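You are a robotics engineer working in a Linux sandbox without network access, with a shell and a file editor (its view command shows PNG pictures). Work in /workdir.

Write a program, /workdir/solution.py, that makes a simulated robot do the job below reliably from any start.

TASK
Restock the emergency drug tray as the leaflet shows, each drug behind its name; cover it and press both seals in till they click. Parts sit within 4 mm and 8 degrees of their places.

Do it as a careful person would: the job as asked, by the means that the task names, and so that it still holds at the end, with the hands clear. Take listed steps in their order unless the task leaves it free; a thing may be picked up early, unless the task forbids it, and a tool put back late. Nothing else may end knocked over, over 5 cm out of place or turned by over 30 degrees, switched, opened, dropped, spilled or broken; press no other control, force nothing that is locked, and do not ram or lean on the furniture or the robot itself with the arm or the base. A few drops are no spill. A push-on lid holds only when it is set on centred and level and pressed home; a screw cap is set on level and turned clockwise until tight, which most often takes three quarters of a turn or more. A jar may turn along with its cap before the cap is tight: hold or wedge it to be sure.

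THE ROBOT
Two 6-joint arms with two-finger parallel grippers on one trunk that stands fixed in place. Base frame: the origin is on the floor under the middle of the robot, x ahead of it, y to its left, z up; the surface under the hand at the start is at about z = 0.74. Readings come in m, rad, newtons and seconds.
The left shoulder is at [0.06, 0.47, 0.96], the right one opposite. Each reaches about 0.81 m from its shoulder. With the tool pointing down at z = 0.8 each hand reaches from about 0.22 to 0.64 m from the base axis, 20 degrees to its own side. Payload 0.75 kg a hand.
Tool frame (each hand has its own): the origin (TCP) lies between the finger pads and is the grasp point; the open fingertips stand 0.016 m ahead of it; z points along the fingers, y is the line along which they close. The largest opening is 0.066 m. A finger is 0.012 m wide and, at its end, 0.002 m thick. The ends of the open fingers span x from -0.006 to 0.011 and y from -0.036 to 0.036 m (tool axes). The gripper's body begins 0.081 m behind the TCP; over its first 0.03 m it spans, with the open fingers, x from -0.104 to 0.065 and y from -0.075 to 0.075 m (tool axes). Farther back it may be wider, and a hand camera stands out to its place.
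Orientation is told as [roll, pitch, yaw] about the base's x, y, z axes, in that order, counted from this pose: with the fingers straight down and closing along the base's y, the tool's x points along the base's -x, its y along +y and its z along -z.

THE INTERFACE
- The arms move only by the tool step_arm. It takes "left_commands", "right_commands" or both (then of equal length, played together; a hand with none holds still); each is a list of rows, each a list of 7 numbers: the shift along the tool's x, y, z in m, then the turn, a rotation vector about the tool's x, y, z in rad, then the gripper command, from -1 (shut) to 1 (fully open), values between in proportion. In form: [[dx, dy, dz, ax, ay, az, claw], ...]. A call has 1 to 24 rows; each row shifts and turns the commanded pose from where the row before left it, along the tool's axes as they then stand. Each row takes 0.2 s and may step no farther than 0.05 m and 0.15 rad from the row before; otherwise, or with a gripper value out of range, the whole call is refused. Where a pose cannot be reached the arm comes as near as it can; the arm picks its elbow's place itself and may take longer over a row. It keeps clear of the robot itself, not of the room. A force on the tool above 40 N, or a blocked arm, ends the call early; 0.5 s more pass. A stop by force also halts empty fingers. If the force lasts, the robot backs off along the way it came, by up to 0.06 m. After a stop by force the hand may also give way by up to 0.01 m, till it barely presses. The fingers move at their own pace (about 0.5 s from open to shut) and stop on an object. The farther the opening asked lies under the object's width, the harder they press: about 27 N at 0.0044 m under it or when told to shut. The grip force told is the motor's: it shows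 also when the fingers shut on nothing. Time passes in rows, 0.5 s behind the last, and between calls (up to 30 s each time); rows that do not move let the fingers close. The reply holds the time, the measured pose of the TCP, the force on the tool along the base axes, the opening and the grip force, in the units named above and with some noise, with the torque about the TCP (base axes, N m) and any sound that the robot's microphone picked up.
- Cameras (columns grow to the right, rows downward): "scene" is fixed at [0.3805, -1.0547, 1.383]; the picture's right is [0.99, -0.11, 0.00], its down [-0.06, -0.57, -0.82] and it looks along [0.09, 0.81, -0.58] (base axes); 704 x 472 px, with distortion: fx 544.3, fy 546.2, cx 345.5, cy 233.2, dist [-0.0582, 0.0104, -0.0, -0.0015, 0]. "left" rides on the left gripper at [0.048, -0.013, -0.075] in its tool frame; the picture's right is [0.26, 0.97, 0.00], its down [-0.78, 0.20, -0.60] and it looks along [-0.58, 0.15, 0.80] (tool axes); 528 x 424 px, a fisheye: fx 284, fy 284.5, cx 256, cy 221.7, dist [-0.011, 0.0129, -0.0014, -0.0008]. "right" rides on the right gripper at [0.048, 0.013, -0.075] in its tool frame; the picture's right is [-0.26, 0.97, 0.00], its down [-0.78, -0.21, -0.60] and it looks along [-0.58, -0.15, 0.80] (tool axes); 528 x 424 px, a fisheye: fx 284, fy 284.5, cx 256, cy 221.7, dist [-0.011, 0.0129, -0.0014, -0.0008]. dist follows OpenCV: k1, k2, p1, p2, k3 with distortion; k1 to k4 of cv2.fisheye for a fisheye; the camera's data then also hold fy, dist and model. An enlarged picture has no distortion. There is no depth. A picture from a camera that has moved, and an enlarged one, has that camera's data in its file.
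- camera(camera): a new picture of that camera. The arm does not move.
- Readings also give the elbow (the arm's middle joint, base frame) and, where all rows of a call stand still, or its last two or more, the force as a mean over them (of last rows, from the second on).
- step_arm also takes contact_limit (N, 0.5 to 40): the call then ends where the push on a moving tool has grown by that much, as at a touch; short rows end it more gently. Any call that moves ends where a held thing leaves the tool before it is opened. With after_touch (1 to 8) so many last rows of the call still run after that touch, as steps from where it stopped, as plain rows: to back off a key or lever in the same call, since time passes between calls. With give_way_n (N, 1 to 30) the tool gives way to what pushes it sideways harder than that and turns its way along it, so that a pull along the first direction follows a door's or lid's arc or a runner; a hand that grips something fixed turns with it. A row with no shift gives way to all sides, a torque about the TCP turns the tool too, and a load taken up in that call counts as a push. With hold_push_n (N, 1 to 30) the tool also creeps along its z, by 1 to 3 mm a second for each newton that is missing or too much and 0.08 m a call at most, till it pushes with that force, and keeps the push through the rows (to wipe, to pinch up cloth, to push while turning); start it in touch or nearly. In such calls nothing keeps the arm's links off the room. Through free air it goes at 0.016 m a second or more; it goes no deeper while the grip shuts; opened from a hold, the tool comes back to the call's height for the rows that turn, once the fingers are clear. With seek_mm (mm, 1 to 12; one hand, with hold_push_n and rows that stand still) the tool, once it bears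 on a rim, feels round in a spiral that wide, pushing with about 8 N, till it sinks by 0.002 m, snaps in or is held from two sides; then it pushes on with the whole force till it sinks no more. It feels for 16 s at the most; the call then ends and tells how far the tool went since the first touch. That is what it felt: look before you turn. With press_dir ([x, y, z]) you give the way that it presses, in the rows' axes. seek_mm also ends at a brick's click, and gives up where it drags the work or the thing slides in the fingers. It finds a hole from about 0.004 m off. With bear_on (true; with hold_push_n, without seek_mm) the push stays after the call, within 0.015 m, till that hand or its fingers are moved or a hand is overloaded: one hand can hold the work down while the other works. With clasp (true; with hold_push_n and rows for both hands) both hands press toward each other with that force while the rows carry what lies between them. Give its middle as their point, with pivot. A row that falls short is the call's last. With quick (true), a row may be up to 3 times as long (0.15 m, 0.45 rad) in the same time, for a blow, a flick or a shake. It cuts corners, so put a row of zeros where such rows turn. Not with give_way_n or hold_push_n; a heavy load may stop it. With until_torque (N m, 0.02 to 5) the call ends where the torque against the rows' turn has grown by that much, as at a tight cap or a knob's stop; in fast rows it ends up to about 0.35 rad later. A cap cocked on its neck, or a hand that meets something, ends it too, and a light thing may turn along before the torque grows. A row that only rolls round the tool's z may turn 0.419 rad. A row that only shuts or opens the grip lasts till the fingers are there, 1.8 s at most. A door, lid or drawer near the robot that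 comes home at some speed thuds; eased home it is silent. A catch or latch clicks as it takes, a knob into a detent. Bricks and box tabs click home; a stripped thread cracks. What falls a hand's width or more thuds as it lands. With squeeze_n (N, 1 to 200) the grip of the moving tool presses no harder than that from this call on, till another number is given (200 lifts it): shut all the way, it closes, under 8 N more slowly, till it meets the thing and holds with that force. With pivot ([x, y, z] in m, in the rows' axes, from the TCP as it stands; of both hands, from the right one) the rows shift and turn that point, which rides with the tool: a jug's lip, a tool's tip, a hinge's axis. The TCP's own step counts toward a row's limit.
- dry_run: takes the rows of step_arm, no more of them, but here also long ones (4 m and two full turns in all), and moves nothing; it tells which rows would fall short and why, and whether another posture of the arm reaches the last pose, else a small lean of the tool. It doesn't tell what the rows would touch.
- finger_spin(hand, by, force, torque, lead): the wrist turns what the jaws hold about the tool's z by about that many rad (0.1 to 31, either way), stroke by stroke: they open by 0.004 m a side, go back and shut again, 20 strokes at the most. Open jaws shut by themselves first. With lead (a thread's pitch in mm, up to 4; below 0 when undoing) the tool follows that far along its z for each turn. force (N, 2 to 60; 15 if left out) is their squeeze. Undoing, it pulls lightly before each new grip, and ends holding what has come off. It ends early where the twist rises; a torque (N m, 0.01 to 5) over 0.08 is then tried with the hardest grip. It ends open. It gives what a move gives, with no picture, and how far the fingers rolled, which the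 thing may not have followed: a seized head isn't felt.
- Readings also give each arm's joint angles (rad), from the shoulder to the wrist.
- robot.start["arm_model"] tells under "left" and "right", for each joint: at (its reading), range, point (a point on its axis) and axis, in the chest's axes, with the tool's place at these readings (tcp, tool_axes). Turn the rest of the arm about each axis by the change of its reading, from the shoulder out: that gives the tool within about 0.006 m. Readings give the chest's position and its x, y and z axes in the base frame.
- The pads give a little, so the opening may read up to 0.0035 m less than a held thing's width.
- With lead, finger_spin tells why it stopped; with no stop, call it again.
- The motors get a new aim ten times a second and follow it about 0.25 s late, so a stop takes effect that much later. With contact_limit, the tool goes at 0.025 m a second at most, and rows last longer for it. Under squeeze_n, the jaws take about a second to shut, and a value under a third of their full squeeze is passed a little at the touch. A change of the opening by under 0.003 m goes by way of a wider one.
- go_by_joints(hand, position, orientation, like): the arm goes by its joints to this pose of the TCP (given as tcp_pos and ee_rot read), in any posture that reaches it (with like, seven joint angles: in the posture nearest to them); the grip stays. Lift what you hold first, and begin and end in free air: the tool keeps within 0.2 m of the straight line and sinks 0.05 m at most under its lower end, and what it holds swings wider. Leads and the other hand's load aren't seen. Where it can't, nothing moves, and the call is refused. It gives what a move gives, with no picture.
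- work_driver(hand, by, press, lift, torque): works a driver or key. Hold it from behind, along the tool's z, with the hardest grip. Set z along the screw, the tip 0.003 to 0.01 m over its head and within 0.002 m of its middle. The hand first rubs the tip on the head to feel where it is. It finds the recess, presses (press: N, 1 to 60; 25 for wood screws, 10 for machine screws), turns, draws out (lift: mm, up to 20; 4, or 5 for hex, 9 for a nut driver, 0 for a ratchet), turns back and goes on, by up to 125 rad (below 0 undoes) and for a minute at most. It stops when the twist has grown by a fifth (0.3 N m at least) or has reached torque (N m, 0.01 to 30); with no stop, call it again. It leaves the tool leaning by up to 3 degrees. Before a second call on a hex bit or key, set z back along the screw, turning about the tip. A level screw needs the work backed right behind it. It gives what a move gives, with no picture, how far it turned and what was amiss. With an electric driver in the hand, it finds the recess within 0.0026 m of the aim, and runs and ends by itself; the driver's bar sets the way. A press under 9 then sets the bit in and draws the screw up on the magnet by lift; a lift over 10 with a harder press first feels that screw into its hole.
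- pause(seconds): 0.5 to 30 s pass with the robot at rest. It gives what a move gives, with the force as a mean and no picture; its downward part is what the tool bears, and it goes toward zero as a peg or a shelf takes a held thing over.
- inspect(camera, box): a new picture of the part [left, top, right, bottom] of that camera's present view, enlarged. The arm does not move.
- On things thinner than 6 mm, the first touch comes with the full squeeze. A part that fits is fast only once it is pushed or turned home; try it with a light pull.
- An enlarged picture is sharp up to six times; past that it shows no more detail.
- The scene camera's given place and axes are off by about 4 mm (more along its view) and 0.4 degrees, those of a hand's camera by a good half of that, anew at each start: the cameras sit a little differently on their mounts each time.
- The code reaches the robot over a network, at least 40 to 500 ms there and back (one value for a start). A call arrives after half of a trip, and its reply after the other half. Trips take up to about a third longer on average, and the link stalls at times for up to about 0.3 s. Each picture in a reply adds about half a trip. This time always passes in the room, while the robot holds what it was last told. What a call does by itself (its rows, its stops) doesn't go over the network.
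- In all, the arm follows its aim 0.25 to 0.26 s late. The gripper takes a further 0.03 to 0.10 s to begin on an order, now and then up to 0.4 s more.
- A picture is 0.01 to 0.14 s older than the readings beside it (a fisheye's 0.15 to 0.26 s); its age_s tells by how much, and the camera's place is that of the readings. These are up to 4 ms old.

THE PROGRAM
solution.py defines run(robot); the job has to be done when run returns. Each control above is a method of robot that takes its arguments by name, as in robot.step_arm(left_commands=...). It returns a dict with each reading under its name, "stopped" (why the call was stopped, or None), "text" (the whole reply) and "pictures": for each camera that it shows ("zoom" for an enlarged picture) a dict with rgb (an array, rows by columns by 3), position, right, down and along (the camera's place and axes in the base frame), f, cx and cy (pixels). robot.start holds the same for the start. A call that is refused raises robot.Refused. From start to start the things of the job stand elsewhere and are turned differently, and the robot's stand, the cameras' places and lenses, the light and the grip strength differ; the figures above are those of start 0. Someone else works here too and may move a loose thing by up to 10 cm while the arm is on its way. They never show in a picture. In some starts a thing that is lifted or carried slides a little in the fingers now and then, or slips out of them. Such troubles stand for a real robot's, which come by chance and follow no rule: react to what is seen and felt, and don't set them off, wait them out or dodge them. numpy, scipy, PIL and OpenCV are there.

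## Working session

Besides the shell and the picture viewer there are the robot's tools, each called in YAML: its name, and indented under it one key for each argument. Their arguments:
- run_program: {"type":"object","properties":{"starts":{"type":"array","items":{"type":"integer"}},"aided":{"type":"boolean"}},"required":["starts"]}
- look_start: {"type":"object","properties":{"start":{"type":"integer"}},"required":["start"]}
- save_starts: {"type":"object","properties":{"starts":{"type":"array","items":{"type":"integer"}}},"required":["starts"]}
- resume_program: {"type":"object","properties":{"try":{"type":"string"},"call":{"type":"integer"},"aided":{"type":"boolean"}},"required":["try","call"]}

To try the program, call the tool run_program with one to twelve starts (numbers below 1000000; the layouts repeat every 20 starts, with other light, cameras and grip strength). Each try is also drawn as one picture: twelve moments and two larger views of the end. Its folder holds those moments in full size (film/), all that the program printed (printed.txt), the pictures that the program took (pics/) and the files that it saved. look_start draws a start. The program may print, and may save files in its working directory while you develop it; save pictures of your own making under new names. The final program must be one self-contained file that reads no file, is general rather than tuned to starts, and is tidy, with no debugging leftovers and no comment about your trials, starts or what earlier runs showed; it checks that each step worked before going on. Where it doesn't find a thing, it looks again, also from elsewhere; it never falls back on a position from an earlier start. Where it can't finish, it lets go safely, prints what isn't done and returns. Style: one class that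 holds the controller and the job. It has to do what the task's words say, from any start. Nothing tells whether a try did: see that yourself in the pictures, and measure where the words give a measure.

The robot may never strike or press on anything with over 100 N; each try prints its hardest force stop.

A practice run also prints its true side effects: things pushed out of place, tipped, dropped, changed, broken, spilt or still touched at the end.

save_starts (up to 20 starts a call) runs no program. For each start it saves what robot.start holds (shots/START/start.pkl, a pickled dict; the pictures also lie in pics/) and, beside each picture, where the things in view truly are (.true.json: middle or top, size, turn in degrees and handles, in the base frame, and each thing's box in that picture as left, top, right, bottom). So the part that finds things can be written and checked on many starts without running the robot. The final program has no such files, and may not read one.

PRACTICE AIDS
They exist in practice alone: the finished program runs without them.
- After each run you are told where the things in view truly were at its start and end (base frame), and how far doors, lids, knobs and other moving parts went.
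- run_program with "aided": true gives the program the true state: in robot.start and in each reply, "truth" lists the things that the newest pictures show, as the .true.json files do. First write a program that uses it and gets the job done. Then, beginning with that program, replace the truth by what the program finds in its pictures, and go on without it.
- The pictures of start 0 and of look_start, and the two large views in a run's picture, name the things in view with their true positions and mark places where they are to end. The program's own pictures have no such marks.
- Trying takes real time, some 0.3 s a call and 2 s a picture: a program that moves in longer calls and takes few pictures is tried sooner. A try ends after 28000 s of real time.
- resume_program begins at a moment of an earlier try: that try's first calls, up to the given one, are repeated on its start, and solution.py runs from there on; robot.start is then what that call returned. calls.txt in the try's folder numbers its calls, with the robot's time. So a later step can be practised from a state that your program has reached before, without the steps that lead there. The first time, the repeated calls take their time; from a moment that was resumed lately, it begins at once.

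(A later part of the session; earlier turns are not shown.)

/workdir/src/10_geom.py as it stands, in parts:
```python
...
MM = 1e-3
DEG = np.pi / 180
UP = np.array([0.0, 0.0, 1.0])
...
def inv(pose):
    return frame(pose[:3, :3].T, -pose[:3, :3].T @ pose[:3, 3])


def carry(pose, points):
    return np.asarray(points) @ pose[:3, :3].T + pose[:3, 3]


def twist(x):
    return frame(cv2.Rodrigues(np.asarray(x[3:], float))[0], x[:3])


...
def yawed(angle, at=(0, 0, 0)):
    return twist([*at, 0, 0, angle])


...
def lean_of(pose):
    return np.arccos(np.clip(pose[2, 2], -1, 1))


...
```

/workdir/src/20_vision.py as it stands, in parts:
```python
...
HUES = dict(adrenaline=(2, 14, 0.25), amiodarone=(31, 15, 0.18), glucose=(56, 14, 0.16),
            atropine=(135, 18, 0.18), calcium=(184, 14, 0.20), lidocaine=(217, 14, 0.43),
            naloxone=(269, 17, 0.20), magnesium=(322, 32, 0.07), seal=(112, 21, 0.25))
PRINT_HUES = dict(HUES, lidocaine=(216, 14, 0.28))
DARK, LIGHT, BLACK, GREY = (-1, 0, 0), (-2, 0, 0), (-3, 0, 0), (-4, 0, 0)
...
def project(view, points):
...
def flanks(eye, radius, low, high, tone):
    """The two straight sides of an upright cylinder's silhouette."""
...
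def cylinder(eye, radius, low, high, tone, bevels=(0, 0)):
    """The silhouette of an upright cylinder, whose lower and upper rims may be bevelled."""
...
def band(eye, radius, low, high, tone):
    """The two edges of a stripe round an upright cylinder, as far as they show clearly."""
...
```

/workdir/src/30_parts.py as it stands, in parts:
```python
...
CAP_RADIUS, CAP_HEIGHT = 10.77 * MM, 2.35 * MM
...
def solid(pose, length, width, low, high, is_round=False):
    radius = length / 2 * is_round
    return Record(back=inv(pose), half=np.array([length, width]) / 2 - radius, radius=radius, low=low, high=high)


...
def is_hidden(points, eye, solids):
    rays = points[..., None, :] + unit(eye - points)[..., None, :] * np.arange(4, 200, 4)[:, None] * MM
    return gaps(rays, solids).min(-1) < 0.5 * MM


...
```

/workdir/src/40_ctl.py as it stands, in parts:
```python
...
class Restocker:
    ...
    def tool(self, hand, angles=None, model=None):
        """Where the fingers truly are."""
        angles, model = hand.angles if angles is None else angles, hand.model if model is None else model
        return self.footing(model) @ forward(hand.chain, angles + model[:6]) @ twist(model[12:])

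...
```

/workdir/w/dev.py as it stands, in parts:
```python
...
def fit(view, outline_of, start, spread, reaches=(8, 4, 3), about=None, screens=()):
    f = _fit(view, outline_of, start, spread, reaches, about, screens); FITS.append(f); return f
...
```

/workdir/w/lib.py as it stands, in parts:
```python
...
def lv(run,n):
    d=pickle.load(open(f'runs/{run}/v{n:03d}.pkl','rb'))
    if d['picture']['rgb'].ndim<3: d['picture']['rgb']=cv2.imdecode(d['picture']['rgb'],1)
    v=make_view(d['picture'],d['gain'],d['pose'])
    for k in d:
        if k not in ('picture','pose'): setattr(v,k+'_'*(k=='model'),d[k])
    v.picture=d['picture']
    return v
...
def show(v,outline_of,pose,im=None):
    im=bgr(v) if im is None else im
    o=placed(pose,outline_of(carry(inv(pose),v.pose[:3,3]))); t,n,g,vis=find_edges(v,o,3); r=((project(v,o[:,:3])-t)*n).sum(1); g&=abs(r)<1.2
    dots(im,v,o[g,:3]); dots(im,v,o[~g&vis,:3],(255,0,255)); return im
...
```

```bash
cd /workdir && cat w/dev.py w/full.py w/drop.py w/cont.py w/t7.py w/lib.py w/off.py w/as.sh w/sum.sh w/ed.py
```

```text
import pickle, time, functools, traceback, sys
DEV0 = sys._getframe().f_lineno
np.set_printoptions(linewidth=220, suppress=True, precision=2)
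_fit = fit
FITS = []
def fit(view, outline_of, start, spread, reaches=(8, 4, 3), about=None, screens=()):
    f = _fit(view, outline_of, start, spread, reaches, about, screens); FITS.append(f); return f
def mm(p): return (np.asarray(p)*1e3).round(1)
def tw(a, b): e = untwist(inv(a) @ b); return f"{mm(e[:3])} {(e[3:]/DEG).round(1)}"
class Dev(Restocker):
    n = 0; calls = 0; truth = None; log = []; T0 = time.time()
    out = open('out.txt', 'w')
    def say(self, *a): print(f"[{self.calls:3d} t{self.state['t']:.0f} v{self.n}]", *a, flush=True, file=self.out)
    def view_of(self, hand, picture):
        v = super().view_of(hand, picture); self.n += 1; self.calls += picture is not hand.lens
        p = dict(picture); p['rgb'] = cv2.imencode('.png', np.asarray(p['rgb']))[1]
        pickle.dump(dict(picture=p, pose=v.pose, gain=hand.gain, side=hand.side, tool=v.tool, angles=v.angles, state={k: x for k, x in self.state.items() if k not in ('pictures', 'truth')}, model=hand.model, mount=hand.mount, hold=hand.hold if hand.load else None, load=hand.load and hand.load.name,
                         opening=self.state[hand.side + '_opening'], truth=Dev.truth, tray=self.tray, cover=self.cover, stocked=dict(self.stocked), loose=[(q.name, q.pose) for q in self.loose]), open(f'v{self.n:03d}.pkl', 'wb'))
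        return v
    def take(self, reply):
        r = super().take(reply); self.calls += reply is not self.robot.start
        self.log.append(dict({k: v for k, v in reply.items() if k not in ('pictures', 'truth')}, call=self.calls,
            **{s: dict(q=h.angles.copy(), cmd=h.command.copy(), tool=self.tool(h), lag=h.lag.copy(), lead=h.lead.copy()) for s, h in self.hands.items()}))
        self.log[-1]['snap'] = self.snap()
        extra = [l for l in reply.get('text', '').split('\n') if l and not l.startswith(('t:', 'left_', 'right_', 'chest', 'left joints allow', 'right joints allow'))]
        if reply.get('stopped') or extra: self.say('NOTE', reply.get('stopped'), extra)
        return r
    def snap(self):
        def hand(h):
            o = {k: v for k, v in vars(h).items() if k not in ('chain', 'lens', 'load')}
            o['load'] = h.load and {k: v for k, v in vars(h.load).items() if k != 'outline_of'}
            return o
        return pickle.dumps(dict({k: v for k, v in vars(self).items() if k not in ('robot', 'state', 'hands', 'left', 'right', 'relay')}, hands={s: hand(h) for s, h in self.hands.items()}))
    def report(self, trouble):
        print('Trouble:', trouble)
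        self.say('TROUBLE', trouble, '|', ' '.join(f.name for f in traceback.extract_tb(trouble.__traceback__) if f.lineno < DEV0)); self.scene(f'tr{self.calls}', [.47, -.15, .76], 150)
        pickle.dump(self.log, open('log.pkl', 'wb'))
    def sits(self, view, name, pose, screens):
        r = super().sits(view, name, pose, screens); f = FITS[-1]; self.sit.append((f'{name[:2]}{f.count}/{f.share:.2f}/{np.linalg.norm(carry(f.pose, SHAPES[name].height*UP)-carry(pose, SHAPES[name].height*UP))*1e3:.1f}' + '!' * (not r)) if f.count else '-'); return r
    def check_tray(self):
        self.sit = []; super().check_tray(); self.say('check', len(self.stocked), 'views', len(self.sit)//16); self.say('  sits', *self.sit)
    def check_seal(self, hand, end):
        try: r = super().check_seal(hand, end)
        finally: self.say('seal', end, hand.side, FITS[-1].count, round(FITS[-1].share, 2), mm(carry(inv(self.tray), FITS[-1].pose[:3, 3])))
        return r
    def swing(self, hand, goal):
        q = hand.angles; super().swing(hand, goal); self.say('swing', hand.side, q, hand.angles)
    def cover_sits(self):
        r = super().cover_sits(); self.say('cover sits', r, mm(carry(inv(self.tray), FITS[-1].pose[:3, 3]))); return r
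    def done(self):
        pickle.dump(self.log, open('log.pkl', 'wb')); self.say('real', round(time.time()-self.T0), 'cpu', round(time.process_time()))
    def solve_models(self, sights):
        r = super().solve_models(sights); self.say('sight', sights[-1].hand.side, FITS[-1].count, round(FITS[-1].share, 2), 'res', round(r, 1)); return r
    def calibrate(self):
        super().calibrate()
        for h in self.hands.values(): self.say(h.side, h.model[:6]/DEG, mm(h.model[6:9]), h.model[9:12]/DEG, mm(h.model[12:15]), h.model[15:]/DEG, 'seat', tw(np.eye(4), h.given_mount @ inv(h.mount)))
        self.say('tray', mm(self.tray[:3, 3]), round(yaw_of(self.tray)/DEG, 1))
    def survey(self):
        super().survey(); self.say('survey', ' '.join(f"{p.name[:4]}{(p.pose[:3,3]*1e3).round().astype(int).tolist()}" for p in self.loose))
        for p in self.loose:
            if p.astray: self.say('ASTRAY', p.name, mm(middle_of(p)), 'lean', round(lean_of(p.pose)/DEG), 'head', round(np.arctan2(p.pose[1, 2], p.pose[0, 2])/DEG), 'worth', round(p.worth))
        if any(map(self.missing, SHAPES)): self.say('MISSING', list(filter(self.missing, SHAPES)))
    def look_again(self, hand, part):
        b = part.pose; r = super().look_again(hand, part)
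        if r is not part: self.say('  ASTRAY look', r.name, r.astray, mm(middle_of(r)), 'lean', round(lean_of(r.pose)/DEG), 'head', round(np.arctan2(r.pose[1, 2], r.pose[0, 2])/DEG), 'worth', round(getattr(r, 'worth', 0)), tw(b, r.pose))
        return r
    def set_down(self, hand, goals):
        a = hand.load.astray; super().set_down(hand, goals)
        if a: t = self.tool(hand); self.say('  ASTRAY set down', mm(self.loose[-1].pose[:3, 3]), 'lean', round(lean_of(self.loose[-1].pose)/DEG), 'tilt', round(np.sign(-t[2, 0])*np.arccos(-t[2, 2]), 2), 'head', round(heading_of(t), 2))
    def home_in(self, hand, goal, point, *a):
        c = len(self.log)
        try: super().home_in(hand, goal, point, *a)
        finally: self.say('  home', *[mm(carry(l[hand.side]['tool'], point) - carry(goal, point)) for l in self.log[c:]])
    def glide(self, hand, goal, *a, **k):
        r = super().glide(hand, goal, *a, **k); p = carry(hand.hold, hand.load.foot*UP) if hand.load else PAD
        self.say('  glide', mm(carry(self.tool(hand), p) - carry(goal, p)), 'F', self.state[hand.side+'_contact_force']); return r
    def match_load(self, hand, view):
        h = hand.hold; n = len(FITS)
        try: super().match_load(hand, view)
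        finally: f = max(FITS[n:], key=lambda f: f.count); self.say('  load', len(FITS)-n, f.count, round(f.share, 2), tw(h, hand.hold))
    def match_tray(self, view, start, spread, reaches):
        r = super().match_tray(view, start, spread, reaches); f = FITS[-1]
        if spread is not LOOSELY: self.say('  tray', f.count, round(f.share, 2), tw(start, f.pose))
        return r
    def seize(self, hand, load, pose, width):
        t = self.tool(hand); super().seize(hand, load, pose, width)
        self.say('seize' + ' ASTRAY' * bool(load.astray), hand.side, load.name, mm(pose[:3, 3]), 'tilt', round(np.sign(-t[2, 0])*np.arccos(-t[2, 2]), 2), 'head', round(heading_of(t), 2), 'gap', mm(self.gap(hand)), 'moved', mm((self.tool(hand)-t)[:3, 3]))
    def insert(self, hand, goal, *a):
        r = super().insert(hand, goal, *a); self.say('inserted', hand.load.name, 'head', round(heading_of(self.tool(hand)), 2)); return r
    def bear_down(self, hand, force):
        t = self.tool(hand); r = super().bear_down(hand, force); self.say('  bear', force, 'moved', mm((self.tool(hand)-t)[:3, 3]), 'at', mm(carry(inv(self.tray) @ self.tool(hand), [.006, 0, TIP])), 'F', self.state[hand.side+'_contact_force']); return r
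    def match_cover(self, view, starts, spread):
        r = super().match_cover(view, starts, spread); f = FITS[-1]; self.say('  cover', f.count, round(f.share, 2), mm(f.pose[:3, 3]), (Rotation.from_matrix(f.pose[:3,:3]).as_euler('xyz')/DEG).round(1)); return r
    def scene(self, name, X, half):
        v = make_view(self.robot.start['pictures']['scene'], 1, self.given_pose(self.robot.start['pictures']['scene'])); p = project(v, np.array(X))
        r = self.robot.inspect(camera='scene', box=[int(x) for x in (*(p-half), *(p+half))])['pictures']['zoom']; self.calls += 1; pickle.dump(r, open(name+'.pkl', 'wb'))
def begin(robot):
    real = robot
    class Spy:
        start = real.start
        def __getattr__(s, k):
            f = getattr(real, k)
            if k not in ('camera', 'inspect'): return f
            def g(**a):
                r = f(**a); Dev.truth = r.get('truth'); return r
            return g
    robot = Spy()
    if 'BLOB' not in globals():
        st = dict(robot.start); st.pop('truth', None); pickle.dump(st, open('start.pkl', 'wb'))
        return Dev(robot)
    import base64, zlib
    S = pickle.loads(zlib.decompress(base64.b64decode(BLOB))); now = robot.start
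    class Rb:
        start = S['start']
        def __getattr__(s, k): return getattr(robot, k)
    pickle.dump(S['start'], open('start.pkl', 'wb'))
    d = Dev(Rb()); snap = pickle.loads(S['snap'])
    for s, h in snap.pop('hands').items():
        vars(d.hands[s]).update(h)
        if h['load']: d.hands[s].load = Record(**h['load'], outline_of=cover_outline if h['load']['name'] == 'cover' else outline_for(h['load']['name'], True))
    vars(d).update(snap); d.calls -= 1; d.take(dict(now)); return d
def run(robot):
    d = begin(robot)
    try: d.run()
    except Exception: traceback.print_exc(file=d.out)
    finally: d.done()
class Stop(Exception): pass
def run(robot):
    rng = np.random.default_rng(int(abs(robot.start['right_tcp_pos'][0]*1e4 + robot.start['left_tcp_pos'][1]*1e7)))
    victim, height, off, ang = rng.choice([1, 1, 1, 2, 2, 3, 4, 5]), rng.uniform(.02, .06), rng.uniform(.005, .012), rng.uniform(0, 2*np.pi)
    lean = rng.uniform(0, .35)
    count = [0]
    def pick(self, hand, part, goals):
        if not Restocker.pick(self, hand, part, goals): return False
        count[0] += 1
        if count[0] == victim and not any(p.astray for p in self.loose):
            self.say('DROP', part.name, hand.side, mm(height), mm(off), round(ang/DEG), round(lean, 2))
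            self.go(hand, raised(self.tool(hand), height), stride=20*MM)
            t = self.tool(hand); d = np.array([np.cos(ang), np.sin(ang), 0])
            self.succeeds(self.go, hand, frame(twist([0, 0, 0, *(np.cross(UP, d)*lean*(part.name != 'glucose' or .4))])[:3, :3] @ t[:3, :3], t[:3, 3] + off*d))
            o = hand.opening; hand.opening = hand.load.held + 8*MM; self.play(hand, self.still(hand, 2)); self.grip(hand, 0)
        return True
    def stock(self, pocket):
        if count[0] >= victim and POCKETS.index(pocket) >= 4 and not any(p.astray for p in self.loose): self.check_tray(); raise Stop
        Restocker.stock(self, pocket)
    Dev.pick, Dev.stock = pick, stock
    d = begin(robot)
    try: d.run()
    except Stop: print('stopped with', len(d.stocked), 'stocked')
    except Exception: traceback.print_exc(file=d.out)
    finally: d.done()
class Stop(Exception): pass
def run(robot):
    def stock(self, pocket):
        if POCKETS.index(pocket) >= 4 and not any(p.astray for p in self.loose): self.check_tray(); raise Stop
        Restocker.stock(self, pocket)
    Dev.stock = stock
    d = begin(robot)
    try: d.run()
    except Stop: print('stopped with', len(d.stocked), 'stocked')
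    except Exception: traceback.print_exc(file=d.out)
    finally: d.done()
exec(open('w/off.py').read())
ims=[]
for run,n in (('025_start4',26),('025_start4',33),('025_start4',34),('025_start2',31),('025_start2',33),('025_start2',51),('025_start2',53),('025_start2',52)):
    v=lv(run,n)
    if v.load: pose=v.tool@v.hold
    else:
        w=lv(run,n+1); c=[p for nm,p in w.loose if nm=='glucose' and lean_of(p)>.5] or [p for nm,p in v.loose if nm=='glucose' and lean_of(p)>.5]; pose=c[0]
    im=show(v,outline_for('glucose',True,True),pose); c=project(v,carry(pose,.036*UP)); s=np.linalg.norm(project(v,carry(pose,.036*UP)+.055*v.pose[:3,0])-c)
    M=np.array([[225/s,0,225-225/s*c[0]],[0,225/s,225-225/s*c[1]]]); ims.append(cv2.warpAffine(im,M,(450,450)))
cv2.imwrite('w/a.png',np.vstack([np.hstack(ims[:4]),np.hstack(ims[4:])]))
import sys,json,pickle,time,glob,os
sys.path.insert(0,'w')
exec(''.join(open(f).read() for f in sorted(glob.glob('src/[123]*.py'))))
from mont import mont
np.set_printoptions(linewidth=200,suppress=True,precision=2)
def lv(run,n):
    d=pickle.load(open(f'runs/{run}/v{n:03d}.pkl','rb'))
    if d['picture']['rgb'].ndim<3: d['picture']['rgb']=cv2.imdecode(d['picture']['rgb'],1)
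    v=make_view(d['picture'],d['gain'],d['pose'])
    for k in d:
        if k not in ('picture','pose'): setattr(v,k+'_'*(k=='model'),d[k])
    v.picture=d['picture']
    return v
def bgr(v): return np.ascontiguousarray(v.rgb[...,::-1])
def dots(im,v,X,col=(0,255,0),r=10):
    for p in project(v,X):
        if abs(p).max()<2000: cv2.circle(im,(int(p[0]*16),int(p[1]*16)),r,col,-1,cv2.LINE_AA,4)
    return im
def show(v,outline_of,pose,im=None):
    im=bgr(v) if im is None else im
    o=placed(pose,outline_of(carry(inv(pose),v.pose[:3,3]))); t,n,g,vis=find_edges(v,o,3); r=((project(v,o[:,:3])-t)*n).sum(1); g&=abs(r)<1.2
    dots(im,v,o[g,:3]); dots(im,v,o[~g&vis,:3],(255,0,255)); return im
def dimfit(views, make, p0, sig, reaches=(8,5,3,3), per_view=0.5e-3):
    """make(p, eye_world, k) -> world outline. Each view also gets a free small shift."""
    p0=np.array(p0,float); n=len(p0); x=np.zeros(n+3*len(views)); sig=np.r_[sig,[per_view]*(3*len(views))]
    def outl(x,k,counts=None):
        v=views[k]; o=make(p0+x[:n]*sig[:n], v.pose[:3,3], k).copy(); o[:,:3]+=x[n+3*k:n+3*k+3]*per_view; return o
    for reach in reaches:
        F=[]
        for k,v in enumerate(views):
            o=outl(x,k); t,nn,g,vis=find_edges(v,o,reach); F.append((t,nn,g,len(o)))
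        def res(x):
            r=[]
            for k,v in enumerate(views):
                o=outl(x,k); t,nn,g,L=F[k]
                assert len(o)==L
                r.append((((project(v,o[:,:3])-t)*nn).sum(1))[g])
            return np.r_[np.concatenate(r)/0.5, x]
        s=least_squares(res,x,loss='cauchy',f_scale=max(1,reach/2)); x=s.x
    r=res(x)[:-len(x)]*0.5
    cov=np.linalg.inv(s.jac.T@s.jac)
    print('n',len(r),'in',(abs(r)<1).sum(),'rms',np.sqrt(np.mean(r[abs(r)<1.5]**2)).round(2))
    return p0+x[:n]*sig[:n], np.sqrt(np.diag(cov))[:n]*sig[:n], [outl(x,k) for k in range(len(views))]
def showo(v,o,im=None):
    im=bgr(v) if im is None else im
    t,n,g,vis=find_edges(v,o,3); r=((project(v,o[:,:3])-t)*n).sum(1); g&=abs(r)<1.2
    dots(im,v,o[g,:3]); dots(im,v,o[~g&vis,:3],(255,0,255)); return im
def narc(m,r,tone,a,b,n=24,sign=1,up=None):
    an=a+(b-a)*(np.arange(n)+.5)/n; o=np.c_[np.cos(an),np.sin(an),np.zeros(n)]
    return edge(np.asarray(m)+r*o,np.cross(UP,o),sign*o if up is None else up,tone)
def nline(a,b,out,tone,n=10):
    a,b=np.array(a,float),np.array(b,float); return edge(a+(b-a)*((np.arange(n)+.5)/n)[:,None],unit(b-a),out,tone)
def ncyl(c,eye,r,lo,hi,tone,parts):
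    e=eye-np.r_[c[:2],0]; tw=np.arctan2(e[1],e[0]); h=np.arccos(min(r/np.hypot(*e[:2]),1)); P=[]; c=np.r_[c[:2],0]
    if 'top' in parts: P.append(narc(c+hi*UP,r,tone,tw+h,tw+2*np.pi-h))
    if 'foot' in parts: P.append(narc(c+lo*UP,r,tone,tw-h*.9,tw+h*.9,up=-UP))
    if 'brim' in parts: P.append(narc(c+hi*UP,r,tone,tw-h*.9,tw+h*.9,up=UP))
    if 'sides' in parts:
        for a in (tw-h,tw+h):
            o=np.array([np.cos(a),np.sin(a),0]); P.append(nline(c+r*o+lo*UP,c+r*o+hi*UP,o,tone,6))
    return np.vstack(P)
def ray(v,px):
    f=(np.array(px,float)-v.centre)/v.focal
    if v.model=='fisheye':
        r=np.linalg.norm(f); a=r
        for _ in range(10): a=r/fisheye_gain(a,v.dist)
        d=np.r_[f/r*np.sin(a),np.cos(a)]
    else: d=unit(np.r_[f,1])
    return v.pose[:3,:3]@d
def tri(*vp):
    A=np.zeros((3,3)); b=np.zeros(3)
    for v,p in vp:
        d=ray(v,p); M=np.eye(3)-np.outer(d,d); A+=M; b+=M@v.pose[:3,3]
    X=np.linalg.solve(A,b); return X,[np.linalg.norm(project(v,X)-p).round(1) for v,p in vp]
def onz(v,p,z):
    d=ray(v,p); return v.pose[:3,3]+d*(z-v.pose[2,3])/d[2]
def start_view(s,side):
    st=pickle.load(open(f'shots/{s}/start.pkl','rb')); pic=st['pictures'][side]
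    T=frame(Rotation.from_euler('xyz',st[side+'_ee_rot']).as_matrix()@DOWNWARD,st[side+'_tcp_pos'])
    P=frame(Rotation.from_matrix(np.array([pic['right'],pic['down'],pic['along']]).T).as_matrix(),pic['position'])
    v=make_view(pic,white_balance(pic['rgb']),P); v.tool=T; v.opening=st[side+'_opening']; return v
exec(open('w/lib.py').read()); exec(open('src/40_ctl.py').read())
def mm(p): return (np.asarray(p)*1e3).round().astype(int).tolist()
class Rb: pass
def ctl(run,views):
    r=Rb(); r.start=pickle.load(open(f'runs/{run}/start.pkl','rb')); d=Restocker(r)
    V=[lv(run,n) for n in views]
    for v in V: h=d.hands[v.side]; h.model=v.model_; h.mount=v.mount; v.hand=h
    d.tray=V[-1].tray; d.stocked=V[-1].stocked
    def free_spots():
        places=np.stack([*np.meshgrid(.34+np.arange(-.12,.121,.003),-.11+np.arange(-.12,.121,.003)),np.full((81,81),TABLE)],-1)
        d.relay=places,np.clip(-.062-places[...,1],0,1); return Restocker.free_spots(d)
    d.free_spots=free_spots
    return d,V
def descr(d,h,p,goals):
    c,hold=d.best_hold(h,p,goals)
    if not np.isfinite(c): return 'none'
    t=p.pose@inv(hold); g=d.best_goal(h,hold,breadth(SHAPES[p.name],hold),goals,p)[1]@inv(hold)
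    sg=lambda t:np.sign(-t[2,0])*(np.pi-lean_of(t))
    return f'{h.side} c{c:.2f} pick {sg(t):.2f}/{heading_of(t)/DEG:.0f} goal {sg(g):.2f}/{heading_of(g)/DEG:.0f}'
def plan(d,p):
    t0=time.time()
    spots=d.on_tray(d.spun(shift(-LUG,0,SEAL_SEAT+8*MM),0)) if p.name=='seal' else d.free_spots()
    c,h,_=d.best_pick([p],spots)
    if np.isfinite(c): return 'UP '+descr(d,h,p,spots)+f' t{time.time()-t0:.1f}'
    if not is_lying(p): return 'none'
    spots=d.lying_spots(p,spots); c,h,_=d.best_pick([p],spots)
    return 'LAY '+descr(d,h,p,spots)+f' ok{sum(np.isfinite(s[0]) for s in spots)} t{time.time()-t0:.1f}'
r=$1; shift; for s in $*; do echo == $s; grep -E "TROUBLE|NOTE|ASTRAY|DROP|MISSING|Error" runs/${r}_start$s/out.txt | sed 's/| succeeds work/|/; s/fill_tray stock//' | cut -c1-170; done
for d in runs/$1*; do echo == $d; grep -E "TROUBLE|NOTE|check|cover sits|bear|Error|real|\] seal" $d/out.txt | cut -c1-${2:-230}; done
class F:
    def __init__(s,name): s.n='/workdir/'+name; s.s=open(s.n).read()
    def rep(s,a,b):
        assert s.s.count(a)==1,(s.s.count(a),a); s.s=s.s.replace(a,b); return s
    def cut(s,a,b,new):
        i=s.s.index(a); j=s.s.index(b,i) if b else len(s.s); s.s=s.s[:i]+new+s.s[j:]; return s
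    def save(s): open(s.n,'w').write(s.s)
```

```bash
cd /workdir && timeout 200 python3 w/t7.py
```

```text
(no output)
```

View /workdir/w/a.png

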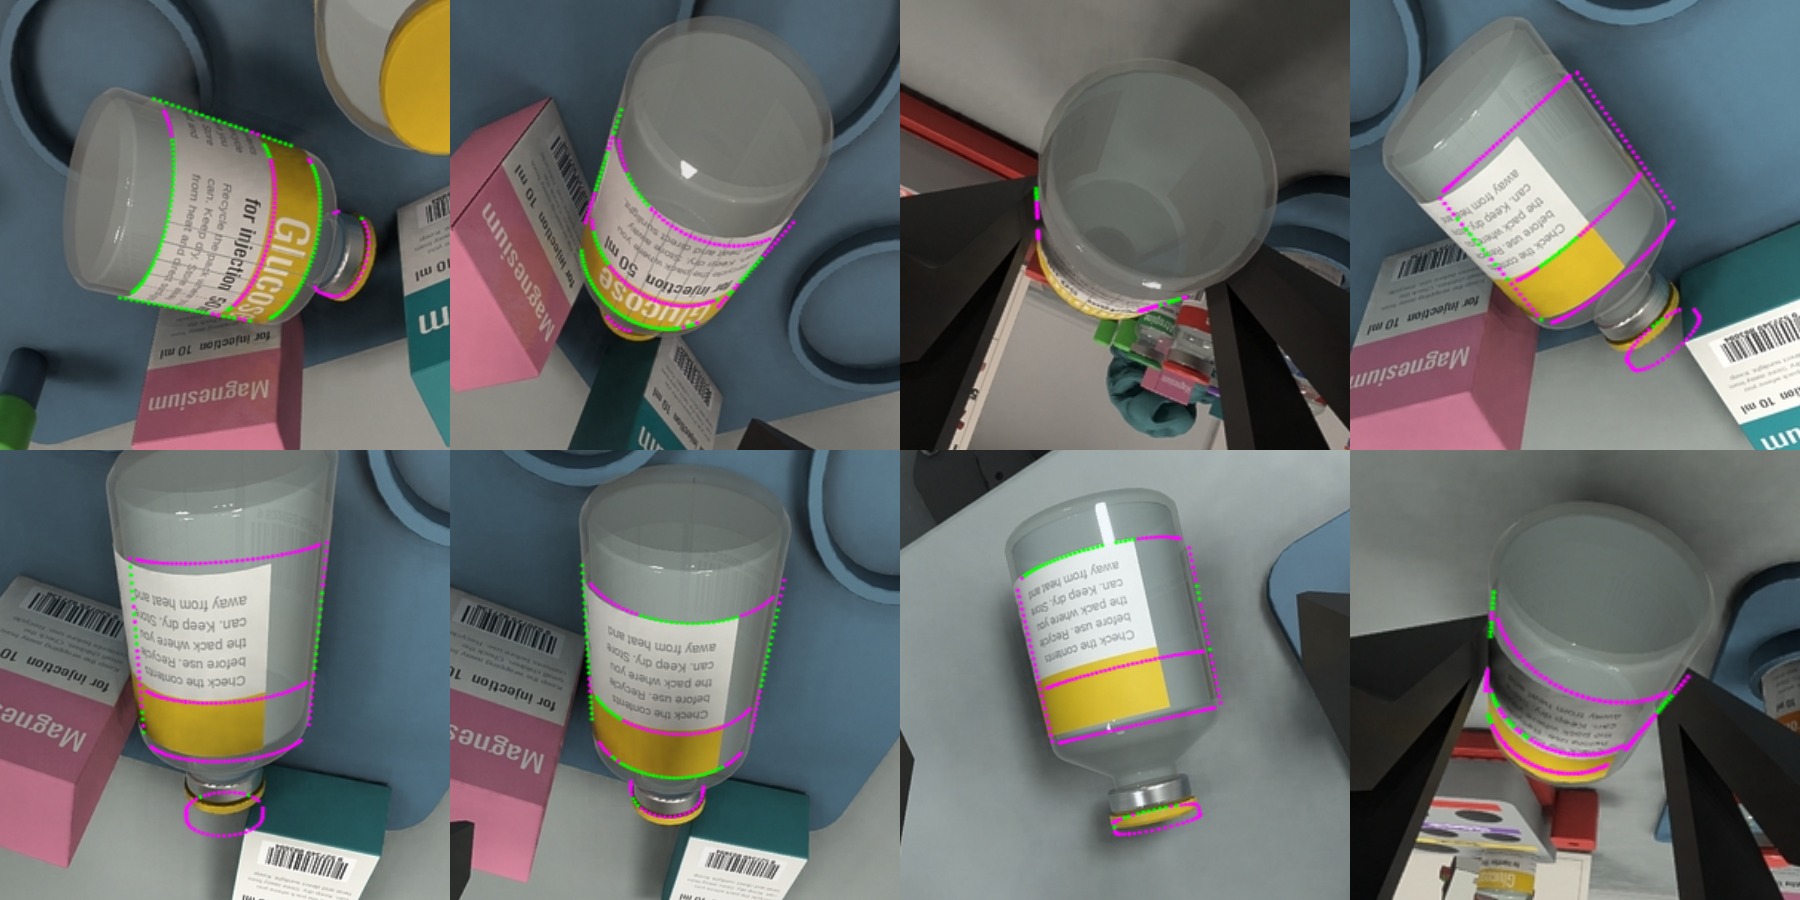

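```bash
cd /workdir && cp -r src w/src_025 && cat > w/t8.py <<'E'
exec(open('w/off.py').read())
CASES=(('025_start4',26),('025_start4',33),('025_start4',34),('025_start2',31),('025_start2',33),('025_start2',51),('025_start2',53),('025_start2',52))
def pose0(run,n):
    v=lv(run,n)
    if v.load: return v,v.tool@v.hold
    w=lv(run,n+1); c=[p for nm,p in w.loose if nm=='glucose' and lean_of(p)>.5] or [p for nm,p in v.loose if nm=='glucose' and lean_of(p)>.5]; return v,c[0]
def mk(hem,low,high,bev,R=21):
    hem,low,high,bev,R=np.array([hem,low,high,bev,R])*MM
    def f(eye):
        cap = cylinder(eye, CAP_RADIUS, .0733 - CAP_HEIGHT, .0733, HUES['glucose'])
        cap=cap[~is_hidden(cap[:, :3], eye, [solid(np.eye(4), .042, .042, 0, high + 4 * MM, True)])]
        rim = band(eye, R, hem, low, LIGHT)
        glass=cylinder(eye,R,0,low,GREY,(bev,0)); glass=glass[glass[:,8]<=0]
        return np.vstack([cap,band(eye,R,low,high,PRINT_HUES['glucose']),flanks(eye,R,low,high,PRINT_HUES['glucose']),glass,rim[rim[:,8]<0]])
    return f
def crop(v,im,pose):
    c=project(v,carry(pose,.036*UP)); s=np.linalg.norm(project(v,carry(pose,.036*UP)+.055*v.pose[:3,0])-c)
    M=np.array([[225/s,0,225-225/s*c[0]],[0,225/s,225-225/s*c[1]]]); return cv2.warpAffine(im,M,(450,450))
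if __name__=='__main__':
  D=[pose0(*c) for c in CASES]
  for dims in [(10,35.5,48.5,2),(10,35,48.5,2),(10,34.5,48.5,2),(10,36,48.5,2),(9,35.5,48.5,2),(11,35.5,48.5,2),(10,35.5,48,2),(10,35.5,49,2),(10,35.5,48.5,1),(10,35.5,48.5,3),(10,35.5,48.5,2,20.6)]:
    f=mk(*dims); out=[]; ims=[]
    for v,pose in D:
        axis=pose[:3,2]; ab=yawed(np.arctan2(axis[1],axis[0]),carry(pose,.036*UP))
        best=max((fit(v,f,ab@twist([dx*MM,0,0,0,p*DEG,0])@inv(ab)@pose,[5,5,4,6,10,10],(14,9,6,4,3),about=ab) for p in (0,-12,12,22) for dx in (0,-3,3)),key=lambda m:m.count)
        out.append(f'{best.count}/{best.share:.2f}/{lean_of(best.pose)/DEG:.0f}'); ims.append(crop(v,show(v,f,best.pose),best.pose))
    print(dims,*out,sum(int(o.split('/')[0]) for o in out))
    if dims==(10,35.5,48.5,2): cv2.imwrite('w/a.png',np.vstack([np.hstack(ims[:4]),np.hstack(ims[4:])]))
E
timeout 500 python3 w/t8.py
```

```text
(10, 35.5, 48.5, 2) 216/0.77/108 192/0.78/111 121/0.56/79 156/0.53/88 130/0.47/89 159/0.59/93 182/0.64/88 149/0.67/84 1305
(10, 35, 48.5, 2) 218/0.78/109 220/0.89/111 97/0.66/78 156/0.53/88 164/0.59/89 162/0.60/93 189/0.67/89 149/0.67/85 1355
(10, 34.5, 48.5, 2) 227/0.83/112 219/0.89/111 124/0.57/78 171/0.58/88 182/0.65/89 187/0.70/93 200/0.70/88 144/0.64/86 1454
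(10, 36, 48.5, 2) 201/0.72/107 184/0.74/111 118/0.54/79 152/0.52/88 129/0.46/89 159/0.59/92 164/0.58/90 147/0.66/84 1254
(9, 35.5, 48.5, 2) 216/0.77/108 183/0.75/112 100/0.68/79 130/0.44/90 138/0.49/85 178/0.65/89 183/0.65/88 149/0.67/84 1277
(11, 35.5, 48.5, 2) 221/0.79/110 229/0.91/110 122/0.56/78 177/0.60/91 180/0.63/87 183/0.68/91 183/0.65/89 150/0.67/84 1445
(10, 35.5, 48, 2) 198/0.71/111 201/0.79/111 98/0.67/78 166/0.57/89 140/0.49/89 171/0.64/92 179/0.63/89 150/0.67/84 1303
(10, 35.5, 49, 2) 209/0.75/109 201/0.81/112 123/0.56/79 151/0.52/87 125/0.45/88 142/0.53/93 185/0.65/88 153/0.69/85 1289
(10, 35.5, 48.5, 1) 195/0.69/108 199/0.79/111 123/0.56/78 155/0.53/88 136/0.48/88 149/0.55/92 174/0.61/88 148/0.66/85 1279
(10, 35.5, 48.5, 3) 216/0.78/109 188/0.78/112 98/0.68/78 176/0.60/89 141/0.51/89 148/0.55/93 187/0.67/89 148/0.67/84 1302
(10, 35.5, 48.5, 2, 20.6) 188/0.67/109 195/0.80/112 117/0.55/79 132/0.47/85 150/0.55/89 139/0.52/93 183/0.65/88 148/0.68/85 1252
```

View /workdir/w/a.png

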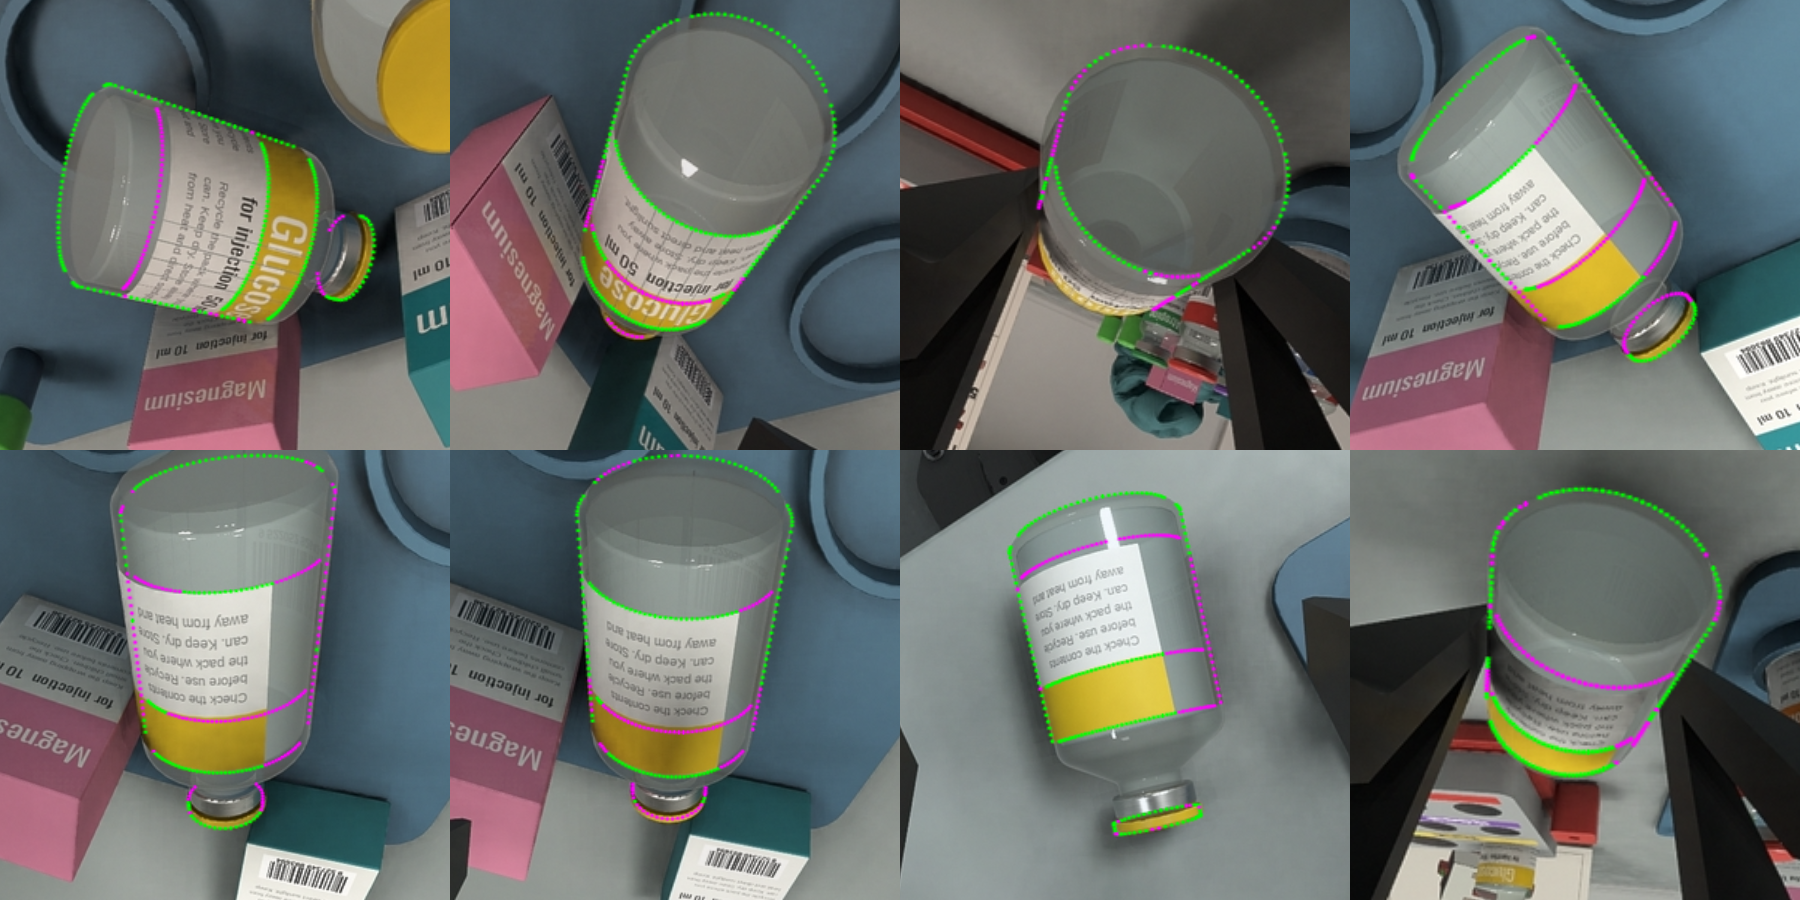

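```bash
cd /workdir && cat > w/t9.py <<'E'
__name__='x'
exec(open('w/t8.py').read())
D=[pose0(*c) for c in CASES]
f=mk(11,35,48.5,2); P=[]
for v,pose in D:
    axis=pose[:3,2]; ab=yawed(np.arctan2(axis[1],axis[0]),carry(pose,.036*UP))
    best=max((fit(v,f,ab@twist([dx*MM,0,0,0,p*DEG,0])@inv(ab)@pose,[5,5,4,6,10,10],(14,9,6,4,3),about=ab) for p in (0,-12,12,22) for dx in (0,-3,3)),key=lambda m:m.count); P.append(best.pose)
def score(d,draw=False):
    f=mk(*d); out=[]; ims=[]
    for (v,_),pose in zip(D,P):
        axis=pose[:3,2]; ab=yawed(np.arctan2(axis[1],axis[0]),carry(pose,.036*UP))
        m=fit(v,f,pose,[5,5,4,6,10,10],(9,6,4,3),about=ab); out.append(m); 
        if draw: ims.append(crop(v,show(v,f,m.pose),m.pose))
    if draw: cv2.imwrite('w/a.png',np.vstack([np.hstack(ims[:4]),np.hstack(ims[4:])])); print([f'{m.count}/{m.share:.2f}/{lean_of(m.pose)/DEG:.0f}' for m in out])
    return sum(m.count for m in out)
d=np.array([11,35,48.5,2,21.]); s=score(d)
for it in range(4):
    for k in range(5):
        for st in (.3,-.3,.6,-.6):
            e=d.copy(); e[k]+=st*(.5 if k==4 else 1); t=score(e)
            if t>s: d,s=e,t
    print(d,s)
score(d,True)
E
timeout 500 python3 w/t9.py
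```

```text
[11.3  35.   48.2   1.7  21.15] 1580
[11.3  35.   48.2   1.7  21.15] 1580
[11.3  35.   48.2   1.7  21.15] 1580
[11.3  35.   48.2   1.7  21.15] 1580
['264/0.93/109', '236/0.93/109', '117/0.53/77', '206/0.70/90', '172/0.61/86', '216/0.78/90', '220/0.76/89', '149/0.67/85']
```

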